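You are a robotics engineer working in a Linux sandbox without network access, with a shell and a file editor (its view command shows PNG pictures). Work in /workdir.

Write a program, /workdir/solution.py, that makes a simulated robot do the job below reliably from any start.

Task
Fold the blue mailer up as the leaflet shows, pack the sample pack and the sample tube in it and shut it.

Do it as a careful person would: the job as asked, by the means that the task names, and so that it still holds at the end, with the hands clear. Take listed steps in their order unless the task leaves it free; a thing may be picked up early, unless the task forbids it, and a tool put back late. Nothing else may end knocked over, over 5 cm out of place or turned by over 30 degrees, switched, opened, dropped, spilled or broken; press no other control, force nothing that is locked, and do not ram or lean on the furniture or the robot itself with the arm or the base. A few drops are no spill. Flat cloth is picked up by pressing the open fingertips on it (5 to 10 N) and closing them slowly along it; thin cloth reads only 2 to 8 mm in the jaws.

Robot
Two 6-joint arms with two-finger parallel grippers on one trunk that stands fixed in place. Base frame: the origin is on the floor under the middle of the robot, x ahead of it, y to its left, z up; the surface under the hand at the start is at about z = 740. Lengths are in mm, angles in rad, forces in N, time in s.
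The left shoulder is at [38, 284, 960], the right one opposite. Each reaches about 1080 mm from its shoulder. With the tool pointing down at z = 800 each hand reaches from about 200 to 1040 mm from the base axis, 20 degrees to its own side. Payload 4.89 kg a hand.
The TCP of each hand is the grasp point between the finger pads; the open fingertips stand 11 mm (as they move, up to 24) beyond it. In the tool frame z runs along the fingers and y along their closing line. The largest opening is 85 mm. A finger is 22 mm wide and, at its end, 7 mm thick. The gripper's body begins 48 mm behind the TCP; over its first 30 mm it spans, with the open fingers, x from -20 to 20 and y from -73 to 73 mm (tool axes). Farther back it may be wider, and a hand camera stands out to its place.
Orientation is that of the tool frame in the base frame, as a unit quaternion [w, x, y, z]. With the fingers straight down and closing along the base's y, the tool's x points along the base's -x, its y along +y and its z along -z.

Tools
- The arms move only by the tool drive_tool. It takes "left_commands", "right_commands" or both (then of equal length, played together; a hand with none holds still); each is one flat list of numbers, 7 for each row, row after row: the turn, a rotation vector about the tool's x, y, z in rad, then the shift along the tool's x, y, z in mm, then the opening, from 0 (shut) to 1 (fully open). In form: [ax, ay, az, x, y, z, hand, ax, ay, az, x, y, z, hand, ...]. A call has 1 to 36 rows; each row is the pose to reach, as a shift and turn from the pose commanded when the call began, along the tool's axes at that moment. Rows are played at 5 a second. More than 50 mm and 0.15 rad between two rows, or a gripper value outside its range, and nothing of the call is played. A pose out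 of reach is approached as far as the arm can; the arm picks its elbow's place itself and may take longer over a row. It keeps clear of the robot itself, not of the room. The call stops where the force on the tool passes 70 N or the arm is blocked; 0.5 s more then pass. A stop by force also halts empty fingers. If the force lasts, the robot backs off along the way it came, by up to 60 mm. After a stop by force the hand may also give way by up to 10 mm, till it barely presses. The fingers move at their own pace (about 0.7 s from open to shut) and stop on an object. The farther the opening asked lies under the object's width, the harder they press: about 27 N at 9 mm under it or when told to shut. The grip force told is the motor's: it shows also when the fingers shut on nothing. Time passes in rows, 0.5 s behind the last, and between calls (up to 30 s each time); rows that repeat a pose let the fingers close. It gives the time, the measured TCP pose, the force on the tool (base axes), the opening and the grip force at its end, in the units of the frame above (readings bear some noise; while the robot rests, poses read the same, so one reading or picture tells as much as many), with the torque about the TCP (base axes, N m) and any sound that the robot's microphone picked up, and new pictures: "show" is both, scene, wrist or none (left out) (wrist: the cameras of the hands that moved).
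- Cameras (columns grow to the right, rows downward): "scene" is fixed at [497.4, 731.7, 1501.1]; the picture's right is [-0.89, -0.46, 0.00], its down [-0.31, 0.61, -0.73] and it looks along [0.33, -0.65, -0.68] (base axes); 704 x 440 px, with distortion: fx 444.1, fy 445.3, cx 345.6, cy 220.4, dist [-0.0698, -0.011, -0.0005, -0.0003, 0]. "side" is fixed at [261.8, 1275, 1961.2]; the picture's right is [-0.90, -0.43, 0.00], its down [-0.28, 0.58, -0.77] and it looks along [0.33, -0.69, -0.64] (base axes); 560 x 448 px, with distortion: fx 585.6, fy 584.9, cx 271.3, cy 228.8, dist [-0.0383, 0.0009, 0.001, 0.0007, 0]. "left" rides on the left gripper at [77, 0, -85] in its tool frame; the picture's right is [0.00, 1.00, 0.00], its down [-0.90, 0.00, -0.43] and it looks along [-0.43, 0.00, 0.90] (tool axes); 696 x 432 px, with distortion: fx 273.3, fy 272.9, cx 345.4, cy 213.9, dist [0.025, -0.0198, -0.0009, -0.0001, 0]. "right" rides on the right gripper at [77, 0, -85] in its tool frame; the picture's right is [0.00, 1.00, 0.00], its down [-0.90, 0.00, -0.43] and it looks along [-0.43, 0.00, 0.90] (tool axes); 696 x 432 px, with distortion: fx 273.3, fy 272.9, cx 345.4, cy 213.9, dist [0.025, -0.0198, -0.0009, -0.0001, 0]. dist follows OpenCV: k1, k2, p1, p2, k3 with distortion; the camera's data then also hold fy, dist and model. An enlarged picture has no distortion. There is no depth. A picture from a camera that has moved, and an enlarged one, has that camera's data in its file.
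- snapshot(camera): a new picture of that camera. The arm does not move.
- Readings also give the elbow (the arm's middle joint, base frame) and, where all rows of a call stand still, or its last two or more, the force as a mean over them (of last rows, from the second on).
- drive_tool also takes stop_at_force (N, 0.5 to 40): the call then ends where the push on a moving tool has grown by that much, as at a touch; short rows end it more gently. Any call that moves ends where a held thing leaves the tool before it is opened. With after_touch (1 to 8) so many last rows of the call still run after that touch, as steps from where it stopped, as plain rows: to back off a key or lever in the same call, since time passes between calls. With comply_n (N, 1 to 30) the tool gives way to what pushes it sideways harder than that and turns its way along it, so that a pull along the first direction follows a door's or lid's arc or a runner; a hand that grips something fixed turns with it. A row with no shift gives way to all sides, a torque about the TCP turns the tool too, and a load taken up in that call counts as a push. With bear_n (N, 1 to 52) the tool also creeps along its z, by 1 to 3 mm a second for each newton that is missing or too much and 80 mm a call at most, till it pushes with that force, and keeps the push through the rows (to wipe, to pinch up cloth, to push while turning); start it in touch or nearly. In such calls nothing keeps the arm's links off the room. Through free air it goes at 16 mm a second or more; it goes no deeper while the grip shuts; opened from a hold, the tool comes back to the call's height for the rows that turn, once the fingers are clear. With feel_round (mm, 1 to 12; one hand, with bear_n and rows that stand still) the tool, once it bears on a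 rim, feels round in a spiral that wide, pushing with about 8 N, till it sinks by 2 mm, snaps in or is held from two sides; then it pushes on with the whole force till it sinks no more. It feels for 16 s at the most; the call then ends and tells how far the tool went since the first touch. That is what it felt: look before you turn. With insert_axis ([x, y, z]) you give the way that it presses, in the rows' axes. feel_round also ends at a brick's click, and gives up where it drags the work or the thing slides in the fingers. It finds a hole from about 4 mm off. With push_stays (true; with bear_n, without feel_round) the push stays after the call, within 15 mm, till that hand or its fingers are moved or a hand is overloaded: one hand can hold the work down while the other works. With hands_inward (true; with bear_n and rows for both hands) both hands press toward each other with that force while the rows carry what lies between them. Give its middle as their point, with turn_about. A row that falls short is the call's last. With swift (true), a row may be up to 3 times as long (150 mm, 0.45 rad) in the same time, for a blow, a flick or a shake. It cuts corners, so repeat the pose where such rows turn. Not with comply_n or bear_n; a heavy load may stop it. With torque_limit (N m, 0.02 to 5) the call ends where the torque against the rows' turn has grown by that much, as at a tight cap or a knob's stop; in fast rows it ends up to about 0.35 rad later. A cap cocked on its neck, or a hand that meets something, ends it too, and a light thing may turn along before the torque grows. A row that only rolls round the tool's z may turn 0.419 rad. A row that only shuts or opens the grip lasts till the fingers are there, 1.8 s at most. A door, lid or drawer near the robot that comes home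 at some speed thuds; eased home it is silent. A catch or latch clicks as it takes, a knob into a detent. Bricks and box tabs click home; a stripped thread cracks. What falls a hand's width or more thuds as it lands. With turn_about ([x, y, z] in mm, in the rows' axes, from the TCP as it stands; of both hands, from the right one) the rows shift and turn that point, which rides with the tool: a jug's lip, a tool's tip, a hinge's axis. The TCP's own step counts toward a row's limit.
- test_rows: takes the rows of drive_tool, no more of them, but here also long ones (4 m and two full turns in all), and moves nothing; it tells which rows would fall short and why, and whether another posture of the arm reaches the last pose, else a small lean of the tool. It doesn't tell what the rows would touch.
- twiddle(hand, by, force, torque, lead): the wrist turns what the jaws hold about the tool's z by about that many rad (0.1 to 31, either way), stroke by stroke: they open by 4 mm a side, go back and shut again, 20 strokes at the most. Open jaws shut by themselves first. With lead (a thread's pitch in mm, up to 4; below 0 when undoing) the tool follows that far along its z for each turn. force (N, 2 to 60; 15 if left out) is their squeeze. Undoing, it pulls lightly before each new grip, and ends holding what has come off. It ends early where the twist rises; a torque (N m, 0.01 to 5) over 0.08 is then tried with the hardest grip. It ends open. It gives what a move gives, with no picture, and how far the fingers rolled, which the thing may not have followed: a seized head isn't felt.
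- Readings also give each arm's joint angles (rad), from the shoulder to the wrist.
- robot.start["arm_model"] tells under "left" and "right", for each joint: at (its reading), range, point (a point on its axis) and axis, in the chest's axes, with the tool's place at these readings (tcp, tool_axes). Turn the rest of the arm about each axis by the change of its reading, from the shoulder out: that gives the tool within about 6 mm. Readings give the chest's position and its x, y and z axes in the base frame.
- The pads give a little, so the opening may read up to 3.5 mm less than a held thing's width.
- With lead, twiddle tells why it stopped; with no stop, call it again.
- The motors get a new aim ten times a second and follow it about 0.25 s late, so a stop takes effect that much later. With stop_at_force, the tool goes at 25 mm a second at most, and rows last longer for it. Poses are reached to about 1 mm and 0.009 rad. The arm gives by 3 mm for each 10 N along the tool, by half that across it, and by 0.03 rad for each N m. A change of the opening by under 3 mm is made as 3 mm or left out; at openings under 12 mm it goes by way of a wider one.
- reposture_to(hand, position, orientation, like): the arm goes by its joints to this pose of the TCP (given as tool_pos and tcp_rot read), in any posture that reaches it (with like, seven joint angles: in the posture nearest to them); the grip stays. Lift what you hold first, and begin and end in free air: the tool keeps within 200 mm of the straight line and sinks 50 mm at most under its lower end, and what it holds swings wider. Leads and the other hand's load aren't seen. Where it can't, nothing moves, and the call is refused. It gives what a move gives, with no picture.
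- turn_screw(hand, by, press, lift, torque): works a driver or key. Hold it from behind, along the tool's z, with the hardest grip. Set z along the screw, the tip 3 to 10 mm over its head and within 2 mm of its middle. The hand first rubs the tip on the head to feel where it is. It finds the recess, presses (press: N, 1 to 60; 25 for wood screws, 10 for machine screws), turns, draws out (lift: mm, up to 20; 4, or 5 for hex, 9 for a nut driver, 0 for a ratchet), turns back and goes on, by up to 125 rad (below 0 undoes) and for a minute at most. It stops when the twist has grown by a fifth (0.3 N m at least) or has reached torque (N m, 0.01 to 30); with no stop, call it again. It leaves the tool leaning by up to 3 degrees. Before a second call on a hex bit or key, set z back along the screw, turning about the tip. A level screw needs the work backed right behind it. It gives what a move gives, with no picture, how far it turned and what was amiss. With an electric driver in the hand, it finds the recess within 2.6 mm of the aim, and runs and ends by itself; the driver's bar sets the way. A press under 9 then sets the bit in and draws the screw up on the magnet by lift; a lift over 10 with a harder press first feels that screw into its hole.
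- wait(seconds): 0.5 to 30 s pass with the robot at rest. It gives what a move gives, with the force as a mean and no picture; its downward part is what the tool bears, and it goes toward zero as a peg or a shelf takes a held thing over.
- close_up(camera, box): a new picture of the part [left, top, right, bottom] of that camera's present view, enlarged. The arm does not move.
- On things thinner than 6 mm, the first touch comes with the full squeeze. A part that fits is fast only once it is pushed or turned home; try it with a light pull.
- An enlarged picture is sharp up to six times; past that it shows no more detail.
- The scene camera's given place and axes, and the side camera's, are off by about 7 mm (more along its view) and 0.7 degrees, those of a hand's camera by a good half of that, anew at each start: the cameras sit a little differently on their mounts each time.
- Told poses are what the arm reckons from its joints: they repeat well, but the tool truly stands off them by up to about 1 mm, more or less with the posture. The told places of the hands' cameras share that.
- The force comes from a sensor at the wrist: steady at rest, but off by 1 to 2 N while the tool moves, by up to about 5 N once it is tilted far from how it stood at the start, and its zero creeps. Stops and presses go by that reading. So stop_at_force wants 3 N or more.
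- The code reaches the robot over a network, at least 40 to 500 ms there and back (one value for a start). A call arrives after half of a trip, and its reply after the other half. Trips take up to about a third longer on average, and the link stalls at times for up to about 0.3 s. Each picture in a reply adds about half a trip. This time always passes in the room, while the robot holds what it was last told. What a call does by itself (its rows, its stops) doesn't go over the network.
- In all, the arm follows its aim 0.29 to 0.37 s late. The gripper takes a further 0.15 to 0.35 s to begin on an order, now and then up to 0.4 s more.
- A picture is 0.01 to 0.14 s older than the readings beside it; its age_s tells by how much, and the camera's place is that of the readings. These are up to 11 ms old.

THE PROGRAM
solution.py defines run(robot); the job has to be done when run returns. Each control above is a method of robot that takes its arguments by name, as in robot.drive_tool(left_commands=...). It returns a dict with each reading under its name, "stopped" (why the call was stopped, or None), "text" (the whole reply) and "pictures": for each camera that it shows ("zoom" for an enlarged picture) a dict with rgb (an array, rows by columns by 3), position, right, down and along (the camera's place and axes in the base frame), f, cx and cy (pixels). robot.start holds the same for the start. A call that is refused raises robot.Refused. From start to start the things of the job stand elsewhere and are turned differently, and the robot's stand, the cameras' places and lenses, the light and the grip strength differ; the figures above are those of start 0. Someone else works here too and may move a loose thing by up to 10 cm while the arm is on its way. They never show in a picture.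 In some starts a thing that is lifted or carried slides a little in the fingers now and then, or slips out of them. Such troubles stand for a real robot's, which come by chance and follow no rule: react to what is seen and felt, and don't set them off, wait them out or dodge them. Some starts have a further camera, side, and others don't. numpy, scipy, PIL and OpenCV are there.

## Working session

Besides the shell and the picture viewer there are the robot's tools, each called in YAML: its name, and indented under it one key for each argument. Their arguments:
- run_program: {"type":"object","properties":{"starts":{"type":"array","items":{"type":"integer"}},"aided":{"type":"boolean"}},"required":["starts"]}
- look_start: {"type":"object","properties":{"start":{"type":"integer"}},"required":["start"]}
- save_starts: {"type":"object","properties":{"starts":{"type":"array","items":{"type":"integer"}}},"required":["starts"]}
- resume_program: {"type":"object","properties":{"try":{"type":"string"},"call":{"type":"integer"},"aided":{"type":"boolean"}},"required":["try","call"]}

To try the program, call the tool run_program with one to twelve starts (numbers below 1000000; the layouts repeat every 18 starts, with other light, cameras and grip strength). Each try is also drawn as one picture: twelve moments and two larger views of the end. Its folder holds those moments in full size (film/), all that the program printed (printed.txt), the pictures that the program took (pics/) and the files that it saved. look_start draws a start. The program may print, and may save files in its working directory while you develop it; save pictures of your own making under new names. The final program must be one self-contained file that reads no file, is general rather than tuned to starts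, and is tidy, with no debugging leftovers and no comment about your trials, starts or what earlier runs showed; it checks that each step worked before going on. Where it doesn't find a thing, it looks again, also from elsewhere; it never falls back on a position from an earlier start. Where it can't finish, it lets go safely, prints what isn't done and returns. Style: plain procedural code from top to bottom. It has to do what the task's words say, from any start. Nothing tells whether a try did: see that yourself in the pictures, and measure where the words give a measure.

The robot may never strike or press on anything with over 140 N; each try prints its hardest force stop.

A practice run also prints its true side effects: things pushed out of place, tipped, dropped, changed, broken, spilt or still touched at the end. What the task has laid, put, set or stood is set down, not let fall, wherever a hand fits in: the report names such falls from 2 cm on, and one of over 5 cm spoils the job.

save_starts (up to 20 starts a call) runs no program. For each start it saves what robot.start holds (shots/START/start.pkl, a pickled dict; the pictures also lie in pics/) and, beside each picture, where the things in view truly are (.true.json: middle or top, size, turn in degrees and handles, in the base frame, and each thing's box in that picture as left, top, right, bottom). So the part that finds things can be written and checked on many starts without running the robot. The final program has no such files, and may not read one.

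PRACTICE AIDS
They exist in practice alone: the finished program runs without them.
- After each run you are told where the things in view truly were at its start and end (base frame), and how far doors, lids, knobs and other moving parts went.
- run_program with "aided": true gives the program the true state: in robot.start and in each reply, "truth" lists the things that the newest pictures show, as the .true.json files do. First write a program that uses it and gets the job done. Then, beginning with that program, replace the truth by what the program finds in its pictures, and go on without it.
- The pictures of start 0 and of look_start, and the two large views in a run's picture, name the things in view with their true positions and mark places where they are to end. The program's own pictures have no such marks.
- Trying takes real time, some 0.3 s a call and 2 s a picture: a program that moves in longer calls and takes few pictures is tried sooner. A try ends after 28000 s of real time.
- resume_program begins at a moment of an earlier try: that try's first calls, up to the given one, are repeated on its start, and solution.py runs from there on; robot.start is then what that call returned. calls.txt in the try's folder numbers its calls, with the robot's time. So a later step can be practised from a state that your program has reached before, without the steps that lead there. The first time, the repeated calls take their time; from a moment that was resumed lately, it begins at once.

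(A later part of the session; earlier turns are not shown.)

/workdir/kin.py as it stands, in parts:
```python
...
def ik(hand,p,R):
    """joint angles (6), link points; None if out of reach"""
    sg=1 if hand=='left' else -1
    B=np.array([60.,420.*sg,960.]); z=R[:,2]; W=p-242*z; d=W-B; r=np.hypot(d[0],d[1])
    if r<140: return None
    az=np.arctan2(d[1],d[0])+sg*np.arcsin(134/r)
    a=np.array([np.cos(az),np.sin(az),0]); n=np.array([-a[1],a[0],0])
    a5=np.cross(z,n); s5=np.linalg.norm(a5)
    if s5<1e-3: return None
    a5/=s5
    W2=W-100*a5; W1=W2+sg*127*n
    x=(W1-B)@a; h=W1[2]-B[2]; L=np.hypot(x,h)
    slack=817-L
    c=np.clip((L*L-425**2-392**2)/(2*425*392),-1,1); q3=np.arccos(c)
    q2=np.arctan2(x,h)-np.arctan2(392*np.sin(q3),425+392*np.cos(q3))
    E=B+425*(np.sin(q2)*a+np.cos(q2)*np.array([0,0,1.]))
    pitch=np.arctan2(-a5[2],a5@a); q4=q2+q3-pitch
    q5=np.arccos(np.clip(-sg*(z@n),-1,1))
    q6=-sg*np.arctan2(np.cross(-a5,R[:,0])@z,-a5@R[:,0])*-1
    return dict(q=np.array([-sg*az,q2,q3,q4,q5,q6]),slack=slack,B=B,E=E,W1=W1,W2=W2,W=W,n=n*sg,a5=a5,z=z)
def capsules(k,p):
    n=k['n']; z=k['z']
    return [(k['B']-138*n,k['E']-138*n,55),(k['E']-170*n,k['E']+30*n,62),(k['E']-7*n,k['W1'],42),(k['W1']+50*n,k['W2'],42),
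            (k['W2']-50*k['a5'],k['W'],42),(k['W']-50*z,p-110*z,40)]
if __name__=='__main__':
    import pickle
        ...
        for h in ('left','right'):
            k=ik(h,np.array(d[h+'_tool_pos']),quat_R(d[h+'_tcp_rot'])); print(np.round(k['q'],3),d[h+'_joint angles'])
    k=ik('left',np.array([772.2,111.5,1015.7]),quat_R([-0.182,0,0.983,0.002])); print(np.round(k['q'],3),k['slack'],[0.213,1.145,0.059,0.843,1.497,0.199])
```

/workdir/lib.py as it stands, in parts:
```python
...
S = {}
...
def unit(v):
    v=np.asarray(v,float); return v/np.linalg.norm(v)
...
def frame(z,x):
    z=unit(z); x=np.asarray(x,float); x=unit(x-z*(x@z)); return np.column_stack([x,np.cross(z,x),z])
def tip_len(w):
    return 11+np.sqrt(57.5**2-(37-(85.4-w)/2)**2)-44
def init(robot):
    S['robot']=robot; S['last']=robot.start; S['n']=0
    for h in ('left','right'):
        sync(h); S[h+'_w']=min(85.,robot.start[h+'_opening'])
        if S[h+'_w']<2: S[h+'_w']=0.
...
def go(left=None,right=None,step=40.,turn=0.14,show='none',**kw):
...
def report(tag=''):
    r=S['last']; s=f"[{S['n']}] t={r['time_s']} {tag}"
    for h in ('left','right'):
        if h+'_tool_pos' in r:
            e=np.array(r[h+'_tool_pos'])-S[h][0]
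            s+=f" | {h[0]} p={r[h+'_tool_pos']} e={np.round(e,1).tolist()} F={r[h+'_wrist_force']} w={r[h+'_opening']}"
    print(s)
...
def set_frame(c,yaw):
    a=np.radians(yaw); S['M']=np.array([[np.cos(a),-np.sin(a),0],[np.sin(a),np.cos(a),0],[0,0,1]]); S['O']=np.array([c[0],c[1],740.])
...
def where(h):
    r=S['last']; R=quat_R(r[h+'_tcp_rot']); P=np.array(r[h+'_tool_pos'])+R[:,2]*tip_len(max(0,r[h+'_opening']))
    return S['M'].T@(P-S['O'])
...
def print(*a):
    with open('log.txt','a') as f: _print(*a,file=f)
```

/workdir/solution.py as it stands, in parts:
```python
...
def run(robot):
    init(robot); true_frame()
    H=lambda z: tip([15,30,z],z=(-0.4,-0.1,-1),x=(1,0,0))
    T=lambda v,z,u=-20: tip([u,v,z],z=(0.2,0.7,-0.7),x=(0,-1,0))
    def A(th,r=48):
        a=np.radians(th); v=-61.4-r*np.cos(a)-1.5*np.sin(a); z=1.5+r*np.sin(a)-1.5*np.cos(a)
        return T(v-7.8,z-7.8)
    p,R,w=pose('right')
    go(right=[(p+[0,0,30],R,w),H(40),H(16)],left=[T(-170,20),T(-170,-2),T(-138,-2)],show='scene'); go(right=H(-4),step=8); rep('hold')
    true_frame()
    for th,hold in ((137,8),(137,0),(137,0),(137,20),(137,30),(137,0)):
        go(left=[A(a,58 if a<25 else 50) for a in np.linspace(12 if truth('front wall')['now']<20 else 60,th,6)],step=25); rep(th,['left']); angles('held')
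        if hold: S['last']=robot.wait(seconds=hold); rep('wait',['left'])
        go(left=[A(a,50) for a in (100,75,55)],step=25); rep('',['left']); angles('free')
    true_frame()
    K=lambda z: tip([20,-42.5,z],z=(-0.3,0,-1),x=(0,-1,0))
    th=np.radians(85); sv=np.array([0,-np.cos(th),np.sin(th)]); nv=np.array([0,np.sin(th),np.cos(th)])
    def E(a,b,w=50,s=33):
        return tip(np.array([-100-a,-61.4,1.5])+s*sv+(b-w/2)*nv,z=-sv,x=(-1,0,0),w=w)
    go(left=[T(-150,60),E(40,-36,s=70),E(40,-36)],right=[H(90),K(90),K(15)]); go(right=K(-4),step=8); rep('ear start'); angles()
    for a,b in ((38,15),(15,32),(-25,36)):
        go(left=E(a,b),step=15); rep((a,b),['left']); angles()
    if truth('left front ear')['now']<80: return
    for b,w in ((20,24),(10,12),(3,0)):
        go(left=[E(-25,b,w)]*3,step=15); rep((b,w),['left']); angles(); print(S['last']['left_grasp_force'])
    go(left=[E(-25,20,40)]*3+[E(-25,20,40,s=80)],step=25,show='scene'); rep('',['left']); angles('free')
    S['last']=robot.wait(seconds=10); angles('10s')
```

View /workdir/runs/002_start17/pics/002_zoom.png

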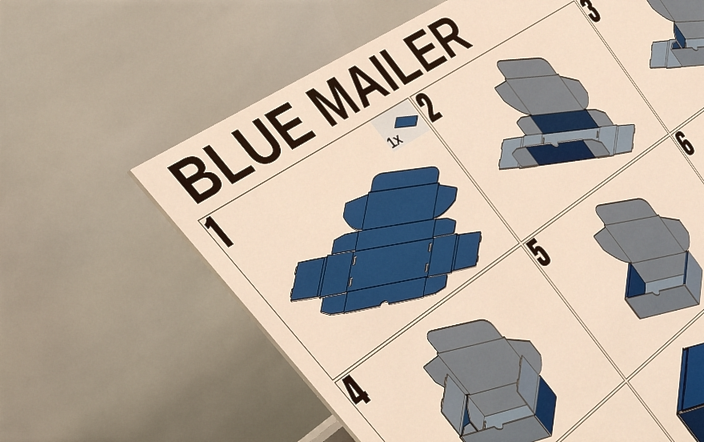

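View /workdir/runs/014_start16/film/11_143s.png

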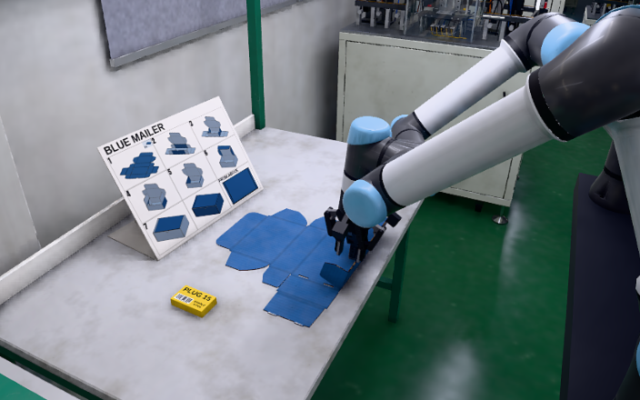

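```bash
cd /workdir; sed -i 's/@R\[:,0\])\*-1$/@R[:,0])/' kin.py && python3 kin.py
cat > mysim.py <<'EOF'
"""My own rough model of the cell (prototyping only)."""
import numpy as np, mujoco, cv2, pickle
from scipy.spatial import ConvexHull
from scipy.spatial.transform import Rotation as Rot
import kin
def rect(u0,u1,v0,v1): return [(u0,v0),(u1,v0),(u1,v1),(u0,v1)]
def mir(P,a,b): return [(a*u,b*v) for u,v in P]
EAR=[(100,64),(154,65),(158,68),(158,106),(135,120),(100,122)]
WING=[(92,126),(102,127),(112,133),(127,149),(146,180),(146,217),(93,237),(92,237)]
TUCK=[(-87.5,244),(87.5,244),(87.5,281),(84.8,291),(77.5,298.3),(67.5,301),(-67.5,301),(-77.5,298.3),(-84.8,291),(-87.5,281)]
PAN=[('base',None,(0,0),None,rect(-102,102,-60.4,60.4),0),('fw','base',(0,-61.4),(0,-1),rect(-100.5,100.5,-124.4,-61.4),200),
     ('bw','base',(0,61.4),(0,1),rect(-100.5,100.5,61.4,124.4),200),('lid','bw',(0,124.4),(0,1),rect(-92,92,124.4,244),184),('tf','lid',(0,244),(0,1),TUCK,175)]
for n,s in (('l',-1),('r',1)):
    PAN+=[(n+'fe','fw',(100*s,-90),(s,0),mir(EAR,s,-1),58),(n+'be','bw',(100*s,90),(s,0),mir(EAR,s,1),58),(n+'lw','lid',(92*s,180),(s,0),mir(WING,s,1),111),
          (n+'ow','base',(103.2*s,0),(s,0),mir(rect(103.2,166.4,-62,62),s,1),123),(n+'wt',n+'ow',(166.4*s,0),(s,0),mir(rect(166.4,173,-58,58),s,1),116),
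          (n+'iw',n+'wt',(173*s,0),(s,0),mir([(173,-58),(234,-55),(234,55),(173,58)],s,1),116)]
NAMES=[p[0] for p in PAN[1:]]
f=lambda v:' '.join(f'{x/1000:.6f}' for x in v)
def box(n,lo,hi,extra=''):
    lo,hi=np.array(lo,float),np.array(hi,float); return f'<geom name="{n}" type="box" pos="{f((lo+hi)/2)}" size="{f(abs(hi-lo)/2)}" {extra}/>'
def xml(c,yaw,edge,items):
    ass=[]
    def body(p,org):
        n,_,pv,d,P,L=p; pv=np.array(pv,float); P=np.array(P,float)-pv
        if len(P)==4 and n[1:]!='iw': g=box(n,[*P.min(0),-1.5],[*P.max(0),1.5],'class="card"')
        else:
            ass.append(f'<mesh name="{n}" vertex="{" ".join(f([*q,z]) for q in P for z in (-1.5,1.5))}"/>'); g=f'<geom name="{n}" type="mesh" mesh="{n}" class="card"/>'
        kids=''.join(body(q,pv) for q in PAN if q[1]==n)
        if d is None: return f'<body name="base" pos="{f([*c,741.5])}" euler="0 0 {yaw}"><freejoint name="base"/>{g}{kids}</body>'
        hi=110 if n[1:] in('wt','iw') else 178
        return f'<body name="{n}" pos="{f([*(pv-org),0])}"><joint name="{n}" axis="{d[1]} {-d[0]} 0" range="-34 {hi}" damping="{L*2.5e-5}" armature="4e-6" frictionloss="{L*2e-5}" solreflimit="0.003 1" solimplimit="0.98 0.999 0.01"/>{g}{kids}</body>'
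    mailer=body(PAN[0],0); hands=''; eq=''; act=''
    for h in 'LR':
        fg=''
        for s,k in ((1,'a'),(-1,'b')):
            fg+=f'''<body name="{h}{k}" gravcomp="1"><inertial pos="0 0 0" mass="0.1" diaginertia="1e-4 1e-4 1e-4"/><joint name="{h}{k}" type="slide" axis="0 {s} 0" range="0 0.0427" damping="100" armature="1"/>
              <joint name="{h}{k}z" type="slide" axis="0 0 1" damping="10" armature="1"/>{box(h+k+'pad',[-11,0,-13],[11,6.5*s,24.2],'class="grip" friction="0.8"')}
              {box(h+k+'back',[-11,6.5*s,-15],[11,12.5*s,17.5],'class="grip"')}{box(h+k+'foll',[-13.5,8*s,-28],[13.5,31*s,-15],'class="grip"')}</body>'''
            eq+=f'<joint joint1="{h}{k}z" joint2="{h}{k}" polycoef="0 0.099 -9.55 0 0" solref="0.003 1" solimp="0.99 0.999 0.001"/>'
            ass.append(f'<mesh name="{h}{k}c" vertex="{" ".join(f([x,y*s,z]) for x in (-7,7) for y,z in ((25,-28),(38,-28),(63,-56),(63,-70),(30,-85)))}"/>')
            fg+=f'<geom name="{h}{k}coup" type="mesh" mesh="{h}{k}c" class="grip"/>'+box(h+k+'link',[-19.5,8*s,-80],[19.5,22*s,-32],'class="grip"')
        eq+=f'<joint joint1="{h}a" joint2="{h}b" solref="0.003 1" solimp="0.99 0.999 0.001"/>'
        act+=f'<position name="{h}" joint="{h}a" kp="12000" forcerange="-54 54"/>'
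        hands+=f'''<body name="{h}" pos="0.5 {0.3 if h=='L' else -0.3} 1.2" gravcomp="1"><freejoint name="{h}"/><inertial pos="0 0 0" mass="1.5" diaginertia="0.015 0.015 0.015"/>{fg}
          {box(h+'palm',[-20,-42,-95],[20,42,-65],'class="grip"')}{box(h+'cam',[63,-21,-122],[100,21,-82],'class="grip"')}{box(h+'brk',[30,-15,-128],[70,15,-112],'class="grip"')}{box(h+'box',[-55,-20,-128],[-32,20,-78],'class="grip"')}
          <geom name="{h}body" type="cylinder" size="0.039 0.095" pos="0 0 -0.19" class="grip"/></body>'''
    it=''.join(f'<body name="{n}" pos="{f([*p,740+s[2]/2])}" euler="0 0 {y}"><freejoint name="{n}"/>{box(n,-np.array(s)/2,np.array(s)/2,"density=\"400\" conaffinity=\"7\"")}</body>' for n,p,y,s in items)
    return f'''<mujoco><option timestep="0.001" integrator="implicitfast" cone="elliptic" impratio="10"><flag multiccd="enable"/></option>
    <default><geom friction="0.5" solref="0.003 1" solimp="0.98 0.999 0.0005"/><default class="card"><geom density="160" contype="1" conaffinity="7" friction="0.45"/></default>
    <default class="grip"><geom contype="2" conaffinity="0" mass="0"/></default></default><asset>{''.join(ass)}</asset>
    <worldbody>{box('table',[edge,-700,710],[1300,700,740],'conaffinity="7"')}{mailer}{hands}{it}</worldbody><equality>{eq}</equality><actuator>{act}</actuator></mujoco>'''
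class Refused(Exception): pass
def segdist(a,b,c,d):
    t=np.linspace(0,1,12)[:,None]; P=a+(b-a)*t; e=d-c; s=np.clip((P-c)@e/(e@e),0,1)[:,None]; return np.linalg.norm(P-c-s*e,axis=1).min()
class Robot:
    Refused=Refused
    def __init__(s,c=(704,94),yaw=-87,edge=586,items=(('pack',(906,374),177,(85,52,19)),('tube',(719,-324),-150,(136,26,17))),keep=.5,creep=.6,My=1.15,angles=None):
        s.args=(c,yaw,edge,items); s.build(); m,d=s.m,s.d
        s.keep,s.creep=keep,creep; s.My=np.array([p[5] for p in PAN[1:]])*My/1000; s.rest=np.zeros(len(NAMES)); s.peak=s.rest.copy(); s.top=s.rest.copy()
        for n,a in (angles or {}).items():
            i=NAMES.index(n); s.rest[i]=s.top[i]=d.qpos[s.qa[i]]=np.radians(a); s.peak[i]=np.radians(a)/.6
        R=np.diag([-1.,1,-1]); s.cmd={'left':(np.array([519,211,1010.]),R,85.),'right':(np.array([673,-283,1070.]),R,85.)}; s.latched={}; s.F={}; s.seen={}; s.warn={}; s.film=[]
        for h in s.cmd:
            a=m.joint(h[0].upper()).qposadr[0]; d.qpos[a:a+3]=s.cmd[h][0]/1000; d.qpos[a+3:a+7]=[0,0,1,0]
        mujoco.mj_forward(m,d); s.play({h:[s.cmd[h]] for h in s.cmd},.6); s.start=s.reply()
    def build(s):
        s.m=m=mujoco.MjModel.from_xml_string(xml(*s.args)); s.d=mujoco.MjData(m); s.jid=[m.joint(n).id for n in NAMES]; s.qa=m.jnt_qposadr[s.jid]
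    def __getstate__(s):
        st={k:v for k,v in s.__dict__.items() if k not in('m','d','film')}; st['q']=(s.d.qpos.copy(),s.d.time,s.d.ctrl.copy()); return st
    def __setstate__(s,st):
        s.__dict__.update(st); s.film=[]; s.build(); s.d.qpos[:],s.d.time,s.d.ctrl[:]=st['q']; s.crease(0); mujoco.mj_forward(s.m,s.d)
    def crease(s,dt):
        q=s.d.qpos[s.qa]; y=np.radians(6); s.peak=np.maximum(s.peak,q); sb=np.maximum(y,y+(1-s.keep)*(s.peak-y))
        up=np.maximum(s.rest,np.minimum(q-y,s.keep*(q-y)+np.maximum(0,s.rest-s.keep*(s.peak-y))*0)); up+=np.maximum(0,s.creep*q-up)*(q-up>y)*dt/4
        s.top=np.where(up>s.rest,up,s.top); s.rest=np.minimum(up,np.where(q<up-y,s.top-.45*(s.top-y-q),up))
        k=s.My/sb; r=s.rest.copy(); a=dict(zip(NAMES,np.degrees(q)))
        for n in 'lr':
            if abs(a[n+'ow']-90)<5 and a[n+'ow']+a[n+'wt']+a[n+'iw']>266 and min(a[n+'wt'],a[n+'iw'])>72: s.latched[n]=1
            if n in s.latched:
                for p in('ow','wt','iw'): i=NAMES.index(n+p); k[i]=6; r[i]=np.pi/2
        s.m.jnt_stiffness[s.jid]=k; s.m.qpos_spring[s.qa]=r
    def play(s,rows,T,stop=None):
        m,d=s.m,s.d; n=len(next(iter(rows.values()))); F0={h:s.F.get(h,np.zeros(3)).copy() for h in rows}; e=np.zeros(3); qt=np.zeros(4)
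        for i in range(n):
            seg=[]; Ti=T
            for h,a in s.cmd.items():
                b=rows[h][i] if h in rows else a; H=h[0].upper(); j=m.joint(H); mujoco.mju_mat2Quat(qt,np.ascontiguousarray(a[1]).ravel())
                seg.append((h,a[0]/1000,(b[0]-a[0])/1000,qt.copy(),Rot.from_matrix(a[1].T@b[1]).as_rotvec(),b[2]/2000,j.qposadr[0],j.dofadr[0],m.actuator(H).id)); s.cmd[h]=b
                if stop: Ti=max(Ti,np.linalg.norm(b[0]-a[0])/25)
                if abs(b[2]-a[2])>3 and np.linalg.norm(b[0]-a[0])<.01: Ti=max(Ti,.3+abs(b[2]-a[2])/120)
            N=int(round(Ti/.004))
            for k in range(N):
                fr=(k+1)/N
                for h,p0,dp,q0,rv,w,qa,da,ai in seg:
                    qt[:]=q0; mujoco.mju_quatIntegrate(qt,rv,fr); mujoco.mju_subQuat(e,qt,d.qpos[qa+3:qa+7]); F=3000*(p0+dp*fr-d.qpos[qa:qa+3]); s.F[h]=-F
                    d.qfrc_applied[da:da+3]=F+130*(dp/Ti-d.qvel[da:da+3]); d.qfrc_applied[da+3:da+6]=33*e+1.3*(rv/Ti-d.qvel[da+3:da+6])
                    d.ctrl[ai]+=min(.00024,max(-.00024,w-d.ctrl[ai]))
                if k%3==0: s.crease(.012)
                mujoco.mj_step(m,d,4)
                if k%10==9:
                    s.contacts()
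                    for h,p0,dp,*_ in seg:
                        if h in rows and (np.linalg.norm(s.F[h])>70 or stop and np.linalg.norm(s.F[h]-F0[h])>stop+2):
                            for h2,p0,dp,*_ in seg: s.cmd[h2]=((p0+dp*fr)*1000,)+s.cmd[h2][1:]
                            return 'force '+h
            s.arms()
    def contacts(s):
        m,d=s.m,s.d; w=np.zeros(6); tot={}
        for i in range(d.ncon):
            g=d.contact.geom[i]; k=tuple(sorted((m.geom(g[0]).name,m.geom(g[1]).name)))
            if 'table' in k and k[0][0] not in 'LR': continue
            mujoco.mj_contactForce(m,d,i,w); tot[k]=tot.get(k,0)+w[0]
        for k,v in tot.items():
            if v>.15: s.seen[k]=max(s.seen.get(k,0),v)
    def arms(s):
        C={}
        def W(k,v): s.warn[k]=min(s.warn.get(k,1e9),round(v,2))
        for h,(p,R,w) in s.cmd.items():
            k=kin.ik(h,p,R)
            if k is None: W(h+' noik',0); continue
            if k['slack']<12: W(h+' reach',k['slack'])
            q=k['q']; q[3]=(q[3]+1.4)%(2*np.pi)-1.4
            for i,(lo,hi) in enumerate(((-2.967,2.967),(-1.658,1.955),(-1,2.8),(-1.152,4.765),(.25,2.9),(-3.,3.))):
                if not lo<q[i]<hi: W(f'{h} q{i+1}',q[i])
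            C[h]=kin.capsules(k,p)+[(p+R@[60,0,-105],p+R@[82,0,-100],28),(p+R@[0,-45,-62],p+R@[0,45,-62],20),(p-R[:,2]*60,p+R[:,2]*10,14)]
            for a,b,r in C[h][:6]:
                for e in(a,b):
                    if e[0]+r>s.args[2] and e[2]-r<750: W(h+' table',e[2]-r-740)
                    if np.hypot(e[0],e[1])-r<190 and e[2]<1100: W(h+' trunk',np.hypot(e[0],e[1])-r)
        s.caps=C
        if len(C)==2:
            dm=min((segdist(a,b,c,e)-r-t,i,j) for i,(a,b,r) in enumerate(C['left']) for j,(c,e,t) in enumerate(C['right']))
            if dm[0]<25: W(f'arm-arm{dm[1]}{dm[2]}',dm[0])
    def pose(s,n):
        b=s.d.body(n); R=b.xmat.reshape(3,3); return b.xpos*1000,np.degrees(np.arctan2(R[1,0],R[0,0])),np.degrees(np.arccos(min(1,R[2,2])))
    def reply(s,stopped=None):
        r=dict(time_s=round(s.d.time,1),stopped=stopped,text='',pictures={})
        for h in s.cmd:
            b=s.d.body(h[0].upper()); w=2000*s.d.joint(h[0].upper()+'a').qpos[0]
            r.update({h+'_tool_pos':np.round(b.xpos*1000,1).tolist(),h+'_tcp_rot':b.xquat.tolist(),h+'_wrist_force':np.round(s.F[h],1).tolist(),h+'_opening':round(w,1),h+'_grasp_force':round(abs(s.d.actuator(h[0].upper()).force[0])/2,1),h+'_moment':[0,0,0]})
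        p,y,t=s.pose('base'); r['state']=dict(c=p,yaw=y,tilt=t,ang=dict(zip(NAMES,np.degrees(s.d.qpos[s.qa]))),items={n[0]:s.pose(n[0]) for n in s.args[3]},latched=list(s.latched)); return r
    def drive_tool(s,left_commands=None,right_commands=None,stop_at_force=None,show=None,**kw):
        rows={}
        for h,c in (('left',left_commands),('right',right_commands)):
            if c is None: continue
            c=np.reshape(c,(-1,7)); p,R,_=s.cmd[h]; rows[h]=[(p+R@r[3:6],R@Rot.from_rotvec(r[:3]).as_matrix(),85*r[6]) for r in c]
            for a,b in zip([s.cmd[h]]+rows[h],rows[h]):
                if len(c)>36 or np.linalg.norm(a[0]-b[0])>50.01 or Rot.from_matrix(a[1].T@b[1]).magnitude()>.1501: raise Refused('row')
        st=s.play(rows,.2,stop_at_force); s.play({h:[s.cmd[h]] for h in rows},.5); return s.reply(st)
    def wait(s,seconds): s.play({h:[s.cmd[h]] for h in s.cmd},seconds); return s.reply()
    def notes(s):
        t=' '.join(f'{a}-{b}:{v:.0f}' if v>1.5 else f'{a}-{b}:{v:.1f}' for (a,b),v in sorted(s.seen.items())); w=s.warn; s.seen={}; s.warn={}
        return t+(f' WARN{ {k:float(v) for k,v in w.items()} }' if w else '')
    def solids(s):
        m,d=s.m,s.d; out=[]
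        for g in range(m.ngeom):
            z=m.geom_size[g]; n=m.geom(g).name
            if m.geom_type[g]==6: V=np.array([[a,b,c] for a in(-1,1) for b in(-1,1) for c in(-1,1)])*z
            elif m.geom_type[g]==7: i=m.geom_dataid[g]; V=m.mesh_vert[m.mesh_vertadr[i]:][:m.mesh_vertnum[i]]
            else: V=np.array([[z[0]*np.cos(a),z[0]*np.sin(a),c*z[1]] for a in np.arange(10)*.628 for c in(-1,1)])
            col=(205,205,205) if n=='table' else (90,170,90) if n[0]=='L' else (90,90,200) if n[0]=='R' else (60,200,230) if n in('pack','tube') else (230,190,90) if n[1:] in('fe','be','lw') else (200,130,60)
            out.append(((V@d.geom_xmat[g].reshape(3,3).T+d.geom_xpos[g])*1000,col))
        for h,C in getattr(s,'caps',{}).items():
            for a,b,r in C[2:5]:
                o=np.array([[x,y,z] for x in(-1,0,1) for y in(-1,0,1) for z in(-1,0,1) if x or y or z],float); o*=r/np.linalg.norm(o,axis=1)[:,None]; out.append((np.vstack([a+o,b+o]),(150,190,150) if h=='left' else (150,150,200)))
        return out
    def snap(s,tag='',az=210,el=30,half=230,at=None,size=(400,330)):
        W,H=size; a,e=np.radians([az,el]); v=np.array([np.cos(a)*np.cos(e),np.sin(a)*np.cos(e),np.sin(e)]); rt=np.array([-np.sin(a),np.cos(a),0]); A=np.array([rt,np.cross(rt,v),v]); k=W/2/half
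        c=s.pose('base')[0]+(np.array([20,0,70]) if at is None else at); Z=np.full((H,W),-1e9); I=np.full((H,W,3),255,np.uint8); ID=np.zeros((H,W)); yy,xx=np.mgrid[:H,:W]
        for n,(V,col) in enumerate(s.solids()):
            P=(V-c)@A.T*k+[W/2,H/2,0]; hull=ConvexHull(P)
            for t,q in zip(hull.simplices,hull.equations):
                if q[2]<1e-3: continue
                M=np.zeros((H,W),np.uint8); cv2.fillConvexPoly(M,np.round(P[t,:2]*16).astype(np.int32),1,8,4); i=np.nonzero(M)
                z=np.minimum(-(q[0]*i[1]+q[1]*i[0]+q[3])/q[2],P[t,2].max()); ok=z>Z[i]; i=(i[0][ok],i[1][ok]); Z[i]=z[ok]; I[i]=np.array(col)*(.55+.45*abs(q[:3]@[.3,-.5,.81])); ID[i]=n+1+round(q[:3]@[.1,.2,.3],2)
        I[:-1,:-1][(abs(np.diff(ID,axis=0))[:,:-1]>.6)|(abs(np.diff(ID,axis=1))[:-1]>.6)]=30
        cv2.putText(I,tag,(4,14),0,.45,(0,0,0),1); s.film.append(I)
    def sheet(s,path='/tmp/f.png',cols=3):
        F=s.film+[s.film[0]*0]*(-len(s.film)%cols); cv2.imwrite(path,np.vstack([np.hstack(F[i:i+cols]) for i in range(0,len(F),cols)]))
if __name__=='__main__':
    import time; r=Robot(angles=dict(fw=80,bw=80,lfe=90,liw=45,lwt=45)); t=time.time(); r.wait(2); print(time.time()-t,r.reply(),r.notes()); r.snap('a',half=400); r.snap('b',az=180,el=80,half=400); r.sheet()
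EOF
python3 mysim.py
```

```text
[0.158 0.04  1.878 1.92  1.571 0.158] [0.157, 0.04, 0.0, 1.878, 1.92, 1.573, 0.159]
[0.004 0.299 1.41  1.709 1.571 0.004] [0.005, 0.3, 0.0, 1.408, 1.707, 1.571, 0.005]
[-0.869 -0.282  2.168  1.886  1.571 -0.869] [-0.871, -0.283, 0.0, 2.168, 1.885, 1.571, -0.869]
[-0.922 -0.306  2.013  1.709  1.572 -0.922] [-0.922, -0.305, 0.0, 2.012, 1.709, 1.571, -0.922]
[0.2   0.045 1.699 1.744 1.571 0.2  ] [0.201, 0.045, 0.0, 1.698, 1.742, 1.571, 0.199]
[-0.871 -0.194  2.139  1.945  1.571 -0.873] [-0.871, -0.194, 0.0, 2.138, 1.946, 1.571, -0.873]
[0.213 1.139 0.07  0.849 1.499 0.199] 0.49676072775139346 [0.213, 1.145, 0.059, 0.843, 1.497, 0.199]
0.18170928955078125 {'time_s': 2.6, 'stopped': None, 'text': '', 'pictures': {}, 'left_tool_pos': [519.0, 211.0, 1010.0], 'left_tcp_rot': [0.0, 0.0, 1.0, -1.0306060069301732e-15], 'left_wrist_force': [-0.0, 0.0, 0.0], 'left_opening': np.float64(85.0), 'left_grasp_force': np.float64(0.0), 'left_moment': [0, 0, 0], 'right_tool_pos': [673.0, -283.0, 1070.0], 'right_tcp_rot': [-1.2643407704505806e-71, 8.023049543867402e-62, 1.0, -9.717549798024887e-16], 'right_wrist_force': [-0.0, 0.0, 0.0], 'right_opening': np.float64(85.0), 'right_grasp_force': np.float64(0.0), 'right_moment': [0, 0, 0], 'state': {'c': array([704.00004825,  94.0001141 , 741.49963022]), 'yaw': np.float64(-87.0000189088381), 'tilt': np.float64(0.00015203644773939092), 'ang': {'fw': np.float64(79.9742568228359), 'bw': np.float64(78.0971845432043), 'lid': np.float64(-0.09141486243624522), 'tf': np.float64(-0.007994057420107389), 'lfe': np.float64(90.00000002045012), 'lbe': np.float64(-0.0074226290205603096), 'llw': np.float64(-0.00468818693635022), 'low': np.float64(0.00013455092690757144), 'lwt': np.float64(44.951162065789894), 'liw': np.float64(44.99974547224235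), 'rfe': np.float64(-0.006265019885255385), 'rbe': np.float64(-0.007422629020153391), 'rlw': np.float64(-0.004688186936189141), 'row': np.float64(0.00040097340876950956), 'rwt': np.float64(-7.8406531219481e-05), 'riw': np.float64(-0.00041710913933616124)}, 'items': {'pack': (array([906.        , 374.        , 749.49954127]), np.float64(176.99999999999997), np.float64(8.537736462515939e-07)), 'tube': (array([ 719.        , -324.        ,  748.49954127]), np.float64(-150.0), np.float64(0.0))}, 'latched': []}} 
```

View /tmp/f.png

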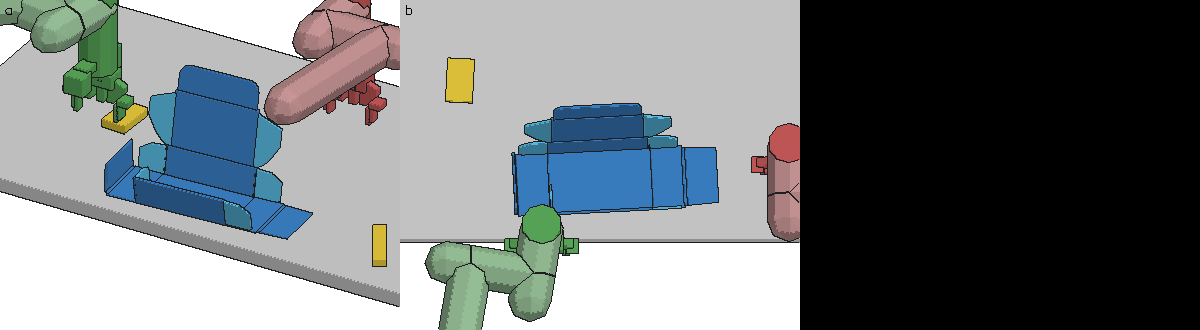

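```bash
cd /workdir
cat > steps.py <<'EOF'
import numpy as np
import lib
from lib import S, go, pose, frame, unit, tip_len, rot, set_frame
HAND={-1:'left',1:'right'}
A=lambda *v: np.array(v,float)
cs=lambda d:(np.cos(np.radians(d)),np.sin(np.radians(d)))
def G(P,z,x,w=0,n=None,back=0,dy=0):
    """pose with the fingertip (or the point `back` behind it) at P; with n, its side that faces n touches P"""
    R=frame(z,x); P=np.array(P,float)+R[:,2]*back-R[:,1]*dy
    if n is not None: n=unit(n); P=P-n*(11*abs(n@R[:,0])+(w/2+(6.5 if back<7 else 12.5))*abs(n@R[:,1]))
    R=S['M']@R; return (S['O']+S['M']@P-R[:,2]*tip_len(w),R,w)
def up(p,dz): return (p[0]+[0,0,dz],p[1],p[2])
def shift(p,d): return (p[0]+S['M']@np.array(d,float),p[1],p[2])
def move(s,path,other=None,**kw):
    k={HAND[s]:path}
    if other is not None: k[HAND[-s]]=other
    return go(**k,**kw)
def wait(t): S['last']=S['robot'].wait(seconds=t)
def press(s,p,depth=7): move(s,up(p,-depth),step=8)
def hold_pose(u,v,z,x,w): return G((u,v,3),z,x,w,n=(0,0,-1))
PARK=lambda s: G((s*230,-60,200),(-s*.2,0,-1),(0,-1,0),0)
def lever(s,u,r,th,v0):
    c,sn=cs(th); n=A(0,sn,c); z=A(-s*.25,.87,-.42)
    return G(A(u,v0-r*c,1.5+r*sn)-1.5*n,z,(0,0,1),0,n=n,back=np.interp(th,(15,35),(6,0)))
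def crease_back():
    H=hold_pose(-15,92,(-.25,0,-1),(0,-1,0),0)
    H=hold_pose(-15,92,(0,.15,-1),(0,1,0),70)
    L=lambda th: lever(-1,-25,174,th,61.4)
    move(1,[up(H,120),up(H,12)],[shift(L(0),(0,-45,80)),shift(L(0),(0,-45,-12))]); press(1,H); log('T1 hold')
    move(-1,[shift(L(0),(0,0,-10))]+[L(t) for t in range(0,71,10)],step=30); log('T1 up',1)
    move(-1,[L(t) for t in range(60,-1,-15)]+[shift(L(0),(0,-5,-10)),shift(L(0),(0,-50,-10))]); log('T1 down')
def lid_push(th):
    c,sn=cs(th); d=A(0,c,sn); n=A(0,-sn,c); z=A(.86,np.interp(th,(25,90,135),(.4,0,.12)),np.interp(th,(25,90),(-.3,-.5)))
    return G(A(-87.5,61.4,1.5)+197*d-1.5*n,z,d,0,n=n,back=16)
def back_wall(top=134):
    H=hold_pose(0,-28,(0,.76,-.65),(0,-1,0),70); p=lid_push(16)
    q=pose('right'); far=shift(p,(-75,-20,10))
    move(1,[up(q,60),shift(up(H,90),(40,0,0)),shift(up(H,70),(30,0,0)),up(H,12)],[up(pose('left'),60),G((-200,-100,170),(.6,.6,-.5),(0,0,1)),up(far,60),far]); press(1,H); locate(); log('back hold',1)
    move(-1,[p]+[lid_push(t) for t in list(range(28,top-5,12))+[top]],step=35); log('back over',1); wait(7)
    move(-1,[lid_push(t) for t in (120,105,90,75,66)]+[shift(lid_push(66),(-70,0,0))]); log('back free')
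def front_wall(top=135):
    H=hold_pose(12,18,(-.2,.15,-1),(.8,-.6,0),40)
    def L(th):
        c,sn=cs(th); n=A(0,sn,c); z=A(.4,.87,-np.interp(th,(20,120),(.42,.9)))
        return G(A(-30,-61.4-51*c,1.5+51*sn)-1.5*n,z,(0,0,1),0,n=n,back=np.interp(th,(15,35),(6,0)))
    q=pose('right')
    move(1,[up(q,30),up(H,60),up(H,40),up(H,12)],[up(pose('left'),0),G((-220,-80,170),(.6,.6,-.5),(0,0,1)),shift(L(0),(-20,-60,80)),shift(L(0),(0,-45,-12))]); press(1,H); locate(); log('front hold')
    move(-1,[shift(L(0),(0,0,-10))]+[L(t) for t in list(range(0,top-5,15))+[top]],step=20); log('front over',1); wait(7)
    move(-1,[L(t) for t in (115,95,75,62)]+[shift(L(62),(0,-30,20))]); log('front free')
def ear_push(s,f,e,wall=80):
    """s: side, f: -1 front / +1 back wall, e: the ear's angle"""
    cw,sw=cs(wall); c,sn=cs(e); sv=A(0,f*cw,sw); nv=A(0,-f*sw,cw); av=A(s,0,0)
    d=av*c+nv*sn; n=nv*c-av*sn; ca,sa=cs(np.interp(e,(0,70,165),(-8,0,38))); z=A(-s*ca,f*sa,-1)
    return G(A(s*100,f*61.4,1.5)+17*sv+43*d-1.5*n,z,(0,0,1),0,n=n)
def ears(s,top=163):
    H=hold_pose(-s*15,-4,(s*.25,0,-1),(-s,0,0),36); q=pose(HAND[-s]); o=pose(HAND[s])
    E=lambda f,e: ear_push(s,f,e)
    st=lambda f: shift(E(f,0),(0,f*14,0))
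    move(-s,[up(q,max(0,850-q[0][2])),up(H,110),up(H,12)],[up(o,max(0,850-o[0][2])),shift(st(-1),(s*50,0,100)),shift(st(-1),(s*50,0,30))]); press(-s,H); locate()
    for f in (-1,1):
        move(s,[shift(st(f),(s*50,0,30)),st(f)]+[E(f,e) for e in list(range(0,top-5,20))+[top]],step=25); log(f'ear {s} {f}',1); wait(4)
        move(s,[E(f,e) for e in (140,115,90,70)]+[shift(E(f,70),(s*60,0,30))]); log('free')
def locate(): S['locate']()
def log(tag,pic=0): S['log'](tag,pic)
EOF
cat > t.py <<'EOF'
import sys, pickle, numpy as np, mysim, lib, steps
from lib import S
lib.print=print
VIEW=dict(az=215,el=25)
def attach(r):
    S['robot']=r
    def locate(): st=S['last']['state']; lib.set_frame(st['c'],st['yaw'])
    def log(tag,pic=0):
        st=S['last']['state']; print(f"{S['last']['time_s']} {tag}: c={np.round(st['c'][:2]).tolist()} y={st['yaw']:.1f} t={st['tilt']:.0f}",' '.join(f'{k}={v:.0f}' for k,v in st['ang'].items() if abs(v-S.setdefault('old',{}).get(k,0))>1.5),'|',r.notes())
        S['old'].update({k:v for k,v in st['ang'].items() if abs(v-S['old'].get(k,0))>1.5})
        if pic: r.snap(tag,**VIEW)
    S['locate']=locate; S['log']=log
def new(**kw):
    r=mysim.Robot(**kw); lib.init(r); attach(r); S['locate'](); return r
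def save(n): pickle.dump({k:v for k,v in S.items() if k not in('locate','log')},open(f'/tmp/st_{n}.pkl','wb'))
def load(n):
    S.update(pickle.load(open(f'/tmp/st_{n}.pkl','rb'))); attach(S['robot']); return S['robot']
EOF
cat > a1.py <<'EOF'
from t import *
from steps import *
r=new(c=(661,0),yaw=-90)
go(left=PARK(-1),right=PARK(1)); log('park')
crease_back(); back_wall(); front_wall(); save('walls'); ears(-1); ears(1); save('ears'); r.sheet(cols=3)
EOF
time python3 a1.py
```

```text
1.9 park: c=[661.0, -0.0] y=-90.0 t=0  | 
8.7 T1 hold: c=[661.0, -0.0] y=-90.0 t=0  | Rapad-bw:12 Rbpad-bw:12 WARN{'right q6': -3.03, 'left q6': -3.12}
12.4 T1 up: c=[698.0, 0.0] y=-90.0 t=67 fw=8 bw=67 | Lbback-fw:2 Lbpad-fw:5 Rapad-bw:10 Rbox-base:7 Rbpad-bw:10 WARN{'left q6': -3.07, 'arm-arm74': -0.75}
15.3 T1 down: c=[668.0, 0.0] y=-90.0 t=28 fw=2 bw=28 | Lbpad-fw:1.2 Rapad-bw:9 Rbpad-bw:9 WARN{'left q6': -3.05, 'arm-arm74': 18.99}
24.1 back hold: c=[660.0, 0.0] y=-90.1 t=0  | Rapad-base:12 Rbpad-base:12 WARN{'left q6': -3.14, 'left table': -18.28}
29.4 back over: c=[660.0, -0.0] y=-90.6 t=0 bw=124 lid=16 | Laback-lid:2 Laback-tf:2 Lalink-llw:1.0 Lbox-llw:9 Rapad-base:13 Rbpad-base:14 base-lbe:13 base-rbe:13 lbe-low:6 rbe-row:6 WARN{'left table': -42.11, 'left q6': 3.12}
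39.7 back free: c=[660.0, -0.0] y=-90.6 t=0 bw=69 lid=9 | Laback-lid:2 Laback-tf:1.3 Rapad-base:10 Rbpad-base:10 base-lbe:11 base-rbe:11 lbe-low:4 rbe-row:4
44.9 front hold: c=[660.0, -0.0] y=-90.6 t=0  | Rapad-base:12 Rbpad-base:12 WARN{'left q6': -3.11}
48.0 front over: c=[666.0, -1.0] y=-92.6 t=0 fw=114 | Lbback-fw:5 Lbfoll-fw:10 Lbpad-fw:54 Rafoll-fw:53 Rapad-base:33 Rbpad-base:20 WARN{'left q6': -3.14, 'arm-arm87': 12.51}
56.5 front free: c=[665.0, -1.0] y=-93.3 t=0 fw=66 | Lbpad-fw:43 Rafoll-fw:41 Rapad-base:29 Rbpad-base:20 WARN{'left q6': -3.14, 'arm-arm87': 13.06}
64.2 ear -1 -1: c=[666.0, -8.0] y=-91.4 t=0 fw=59 lfe=145 | Lapad-lfe:2 Lbback-lfe:21 Lbpad-lfe:2 Rapad-base:13 Rbpad-base:12 WARN{'left q6': -3.12}
70.5 free: c=[665.0, -7.0] y=-91.4 t=0 fw=65 lfe=81 | Lapad-lfe:2 Lbpad-lfe:0.6 Rapad-base:11 Rbpad-base:9
74.6 ear -1 1: c=[665.0, -7.0] y=-91.4 t=0 bw=66 lbe=154 | Laback-lbe:2 Lacoup-lfe:0.5 Lapad-lbe:2 Lbpad-lbe:2 Rapad-base:10 Rbpad-base:10
80.9 free: c=[665.0, -7.0] y=-91.5 t=0 bw=69 lfe=75 lbe=86 | Lacoup-lfe:0.3 Lapad-lbe:0.4 Lbpad-lbe:2 Rapad-base:10 Rbpad-base:10
91.6 ear 1 -1: c=[666.0, -0.0] y=-93.5 t=0 fw=57 rfe=144 | Lapad-base:15 Lbpad-base:15 Raback-rfe:23 Rapad-rfe:2 Rbpad-rfe:2 WARN{'left q6': -3.02, 'right q6': -3.12}
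97.9 free: c=[666.0, -1.0] y=-93.5 t=0 fw=65 rfe=81 | Lapad-base:9 Lbpad-base:11 Rapad-rfe:0.6 Rbpad-rfe:2
102.0 ear 1 1: c=[666.0, -1.0] y=-93.5 t=0 bw=65 rbe=154 | Lapad-base:10 Lbpad-base:10 Rapad-rbe:3 Rbback-rbe:2 Rbcoup-rfe:0.6 Rbpad-rbe:2
108.3 free: c=[666.0, -1.0] y=-93.5 t=0 bw=68 rfe=76 rbe=86 | Lapad-base:10 Lbpad-base:10 Rapad-rbe:2 Rbcoup-rfe:0.3 Rbpad-rbe:0.4
real	0m25.265s
user	0m25.051s
sys	0m0.173s
```

```bash
cd /workdir; sed -i 's/^EAR=.*/EAR=[(100,65),(154,65.2),(158,68),(158,106),(135,120),(100,122)]/' mysim.py
python3 - <<'EOF'
import re
s=open('steps.py').read()
s=s.replace("""    H=hold_pose(-15,92,(-.25,0,-1),(0,-1,0),0)
    H=hold_pose(-15,92,(0,.15,-1),(0,1,0),70)
""","""    H=hold_pose(-20,98,(-.1,-.1,-1),(1,1,0),50)
""")
s=s.replace("-1.5*n,z,(0,0,1),0,n=n,back=np.interp(th,(15,35),(6,0)))","-1.5*n,z,(0,0,-1),0,n=n,back=np.interp(th,(15,35),(6,0)))")
s=s.replace("z=A(.86,np.interp(th,(25,90,135),(.4,0,.12)),np.interp(th,(25,90),(-.3,-.5)))","z=A(.8,np.interp(th,(25,90,135),(.3,0,.15)),-.58)")
s=s.replace("197*d-1.5*n,z,d,0,n=n,back=16)","200*d-1.5*n,z,-d,0,n=n,back=16)")
s=s.replace("G((-200,-100,170),(.6,.6,-.5),(0,0,1))","G((-200,-100,170),(.5,.5,-.7),(0,-1,0))").replace("G((-220,-80,170),(.6,.6,-.5),(0,0,1))","G((-220,-80,170),(.5,.5,-.7),(0,-1,0))")
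s=s.replace("H=hold_pose(12,18,(-.2,.15,-1),(.8,-.6,0),40)","H=hold_pose(15,18,(0,0,-1),(0,-1,0),70)")
s=s.replace("st=lambda f: shift(E(f,0),(0,f*14,0))","st=lambda f: shift(E(f,0),(0,f*20,0))")
s=s.replace("z,(0,0,1),0,n=n)\ndef ears","z,(0,0,-1),0,n=n)\ndef ears")
open('steps.py','w').write(s)
EOF
time python3 a1.py
```

```text
1.9 park: c=[661.0, 0.0] y=-90.0 t=0  | 
7.5 T1 hold: c=[661.0, -0.0] y=-90.0 t=0  | Rapad-bw:11 Rbpad-bw:6 Rbpad-lid:6
11.2 T1 up: c=[701.0, 0.0] y=-90.0 t=69 fw=2 bw=69 | Laback-fw:2 Lapad-fw:2 Rapad-bw:11 Rbpad-bw:5 Rbpad-lid:6
14.1 T1 down: c=[669.0, 0.0] y=-90.0 t=29 fw=-0 bw=29 | Lapad-fw:1.2 Rapad-bw:10 Rbpad-bw:5 Rbpad-lid:5
21.9 back hold: c=[660.0, 0.0] y=-90.1 t=0  | Rapad-base:12 Rbpad-base:12
27.2 back over: c=[660.0, 0.0] y=-90.1 t=0 bw=132 lid=4 | Lbback-tf:2 Lbfoll-tf:3 Rapad-base:10 Rbpad-base:10
37.7 back free: c=[660.0, 0.0] y=-90.1 t=0 bw=74 lid=-0 | Lbback-tf:1.0 Rapad-base:10 Rbpad-base:10
43.1 front hold: c=[660.0, 0.0] y=-90.1 t=0  | Rapad-base:12 Rbpad-base:12
46.2 front over: c=[663.0, -0.0] y=-90.6 t=0 fw=130 | Laback-fw:5 Lafoll-fw:8 Lapad-fw:5 Rapad-base:14 Rbpad-base:18 WARN{'arm-arm76': 4.04}
54.7 front free: c=[663.0, -0.0] y=-90.6 t=0 fw=76 | Lapad-fw:4 Rapad-base:9 Rbpad-base:9 WARN{'arm-arm76': 4.04}
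63.2 ear -1 -1: c=[663.0, -0.0] y=-90.6 t=0 fw=71 lfe=157 | Laback-lfe:2 Lapad-lfe:2 Lbpad-lfe:2 Rapad-base:12 Rbpad-base:12
69.5 free: c=[663.0, -0.0] y=-90.6 t=0 fw=76 lfe=88 | Lapad-lfe:0.4 Lbpad-lfe:1.4 Rapad-base:10 Rbpad-base:10
73.8 ear -1 1: c=[663.0, -0.0] y=-90.6 t=0 bw=70 lbe=157 | Lapad-lbe:2 Lbback-lbe:2 Lbcoup-lfe:0.7 Lbfoll-lfe:0.2 Lbpad-lbe:2 Rapad-base:10 Rbpad-base:10
80.1 free: c=[663.0, -0.0] y=-90.6 t=0 bw=73 lfe=78 lbe=88 | Lapad-lbe:1.4 Lbcoup-lfe:0.4 Lbfoll-lfe:0.6 Lbpad-lbe:0.3 Rapad-base:10 Rbpad-base:10
87.4 ear 1 -1: c=[663.0, -0.0] y=-90.6 t=0 fw=71 rfe=158 | Lapad-base:12 Lbpad-base:12 Rapad-rfe:2 Rbback-rfe:2 Rbpad-rfe:2
93.7 free: c=[663.0, -0.0] y=-90.6 t=0 fw=76 rfe=88 | Lapad-base:10 Lbpad-base:10 Rapad-rfe:1.4 Rbpad-rfe:0.4
98.0 ear 1 1: c=[663.0, -0.0] y=-90.6 t=0 bw=69 rbe=156 | Lapad-base:10 Lbpad-base:10 Raback-rbe:2 Racoup-rfe:0.5 Rafoll-rfe:0.2 Rapad-rbe:2 Rbpad-rbe:2
104.3 free: c=[663.0, -0.0] y=-90.6 t=0 bw=73 rfe=78 rbe=88 | Lapad-base:10 Lbpad-base:10 Racoup-rfe:0.5 Rafoll-rfe:0.5 Rapad-rbe:0.3 Rbpad-rbe:1.4
real	0m23.648s
user	0m23.766s
sys	0m0.048s
```

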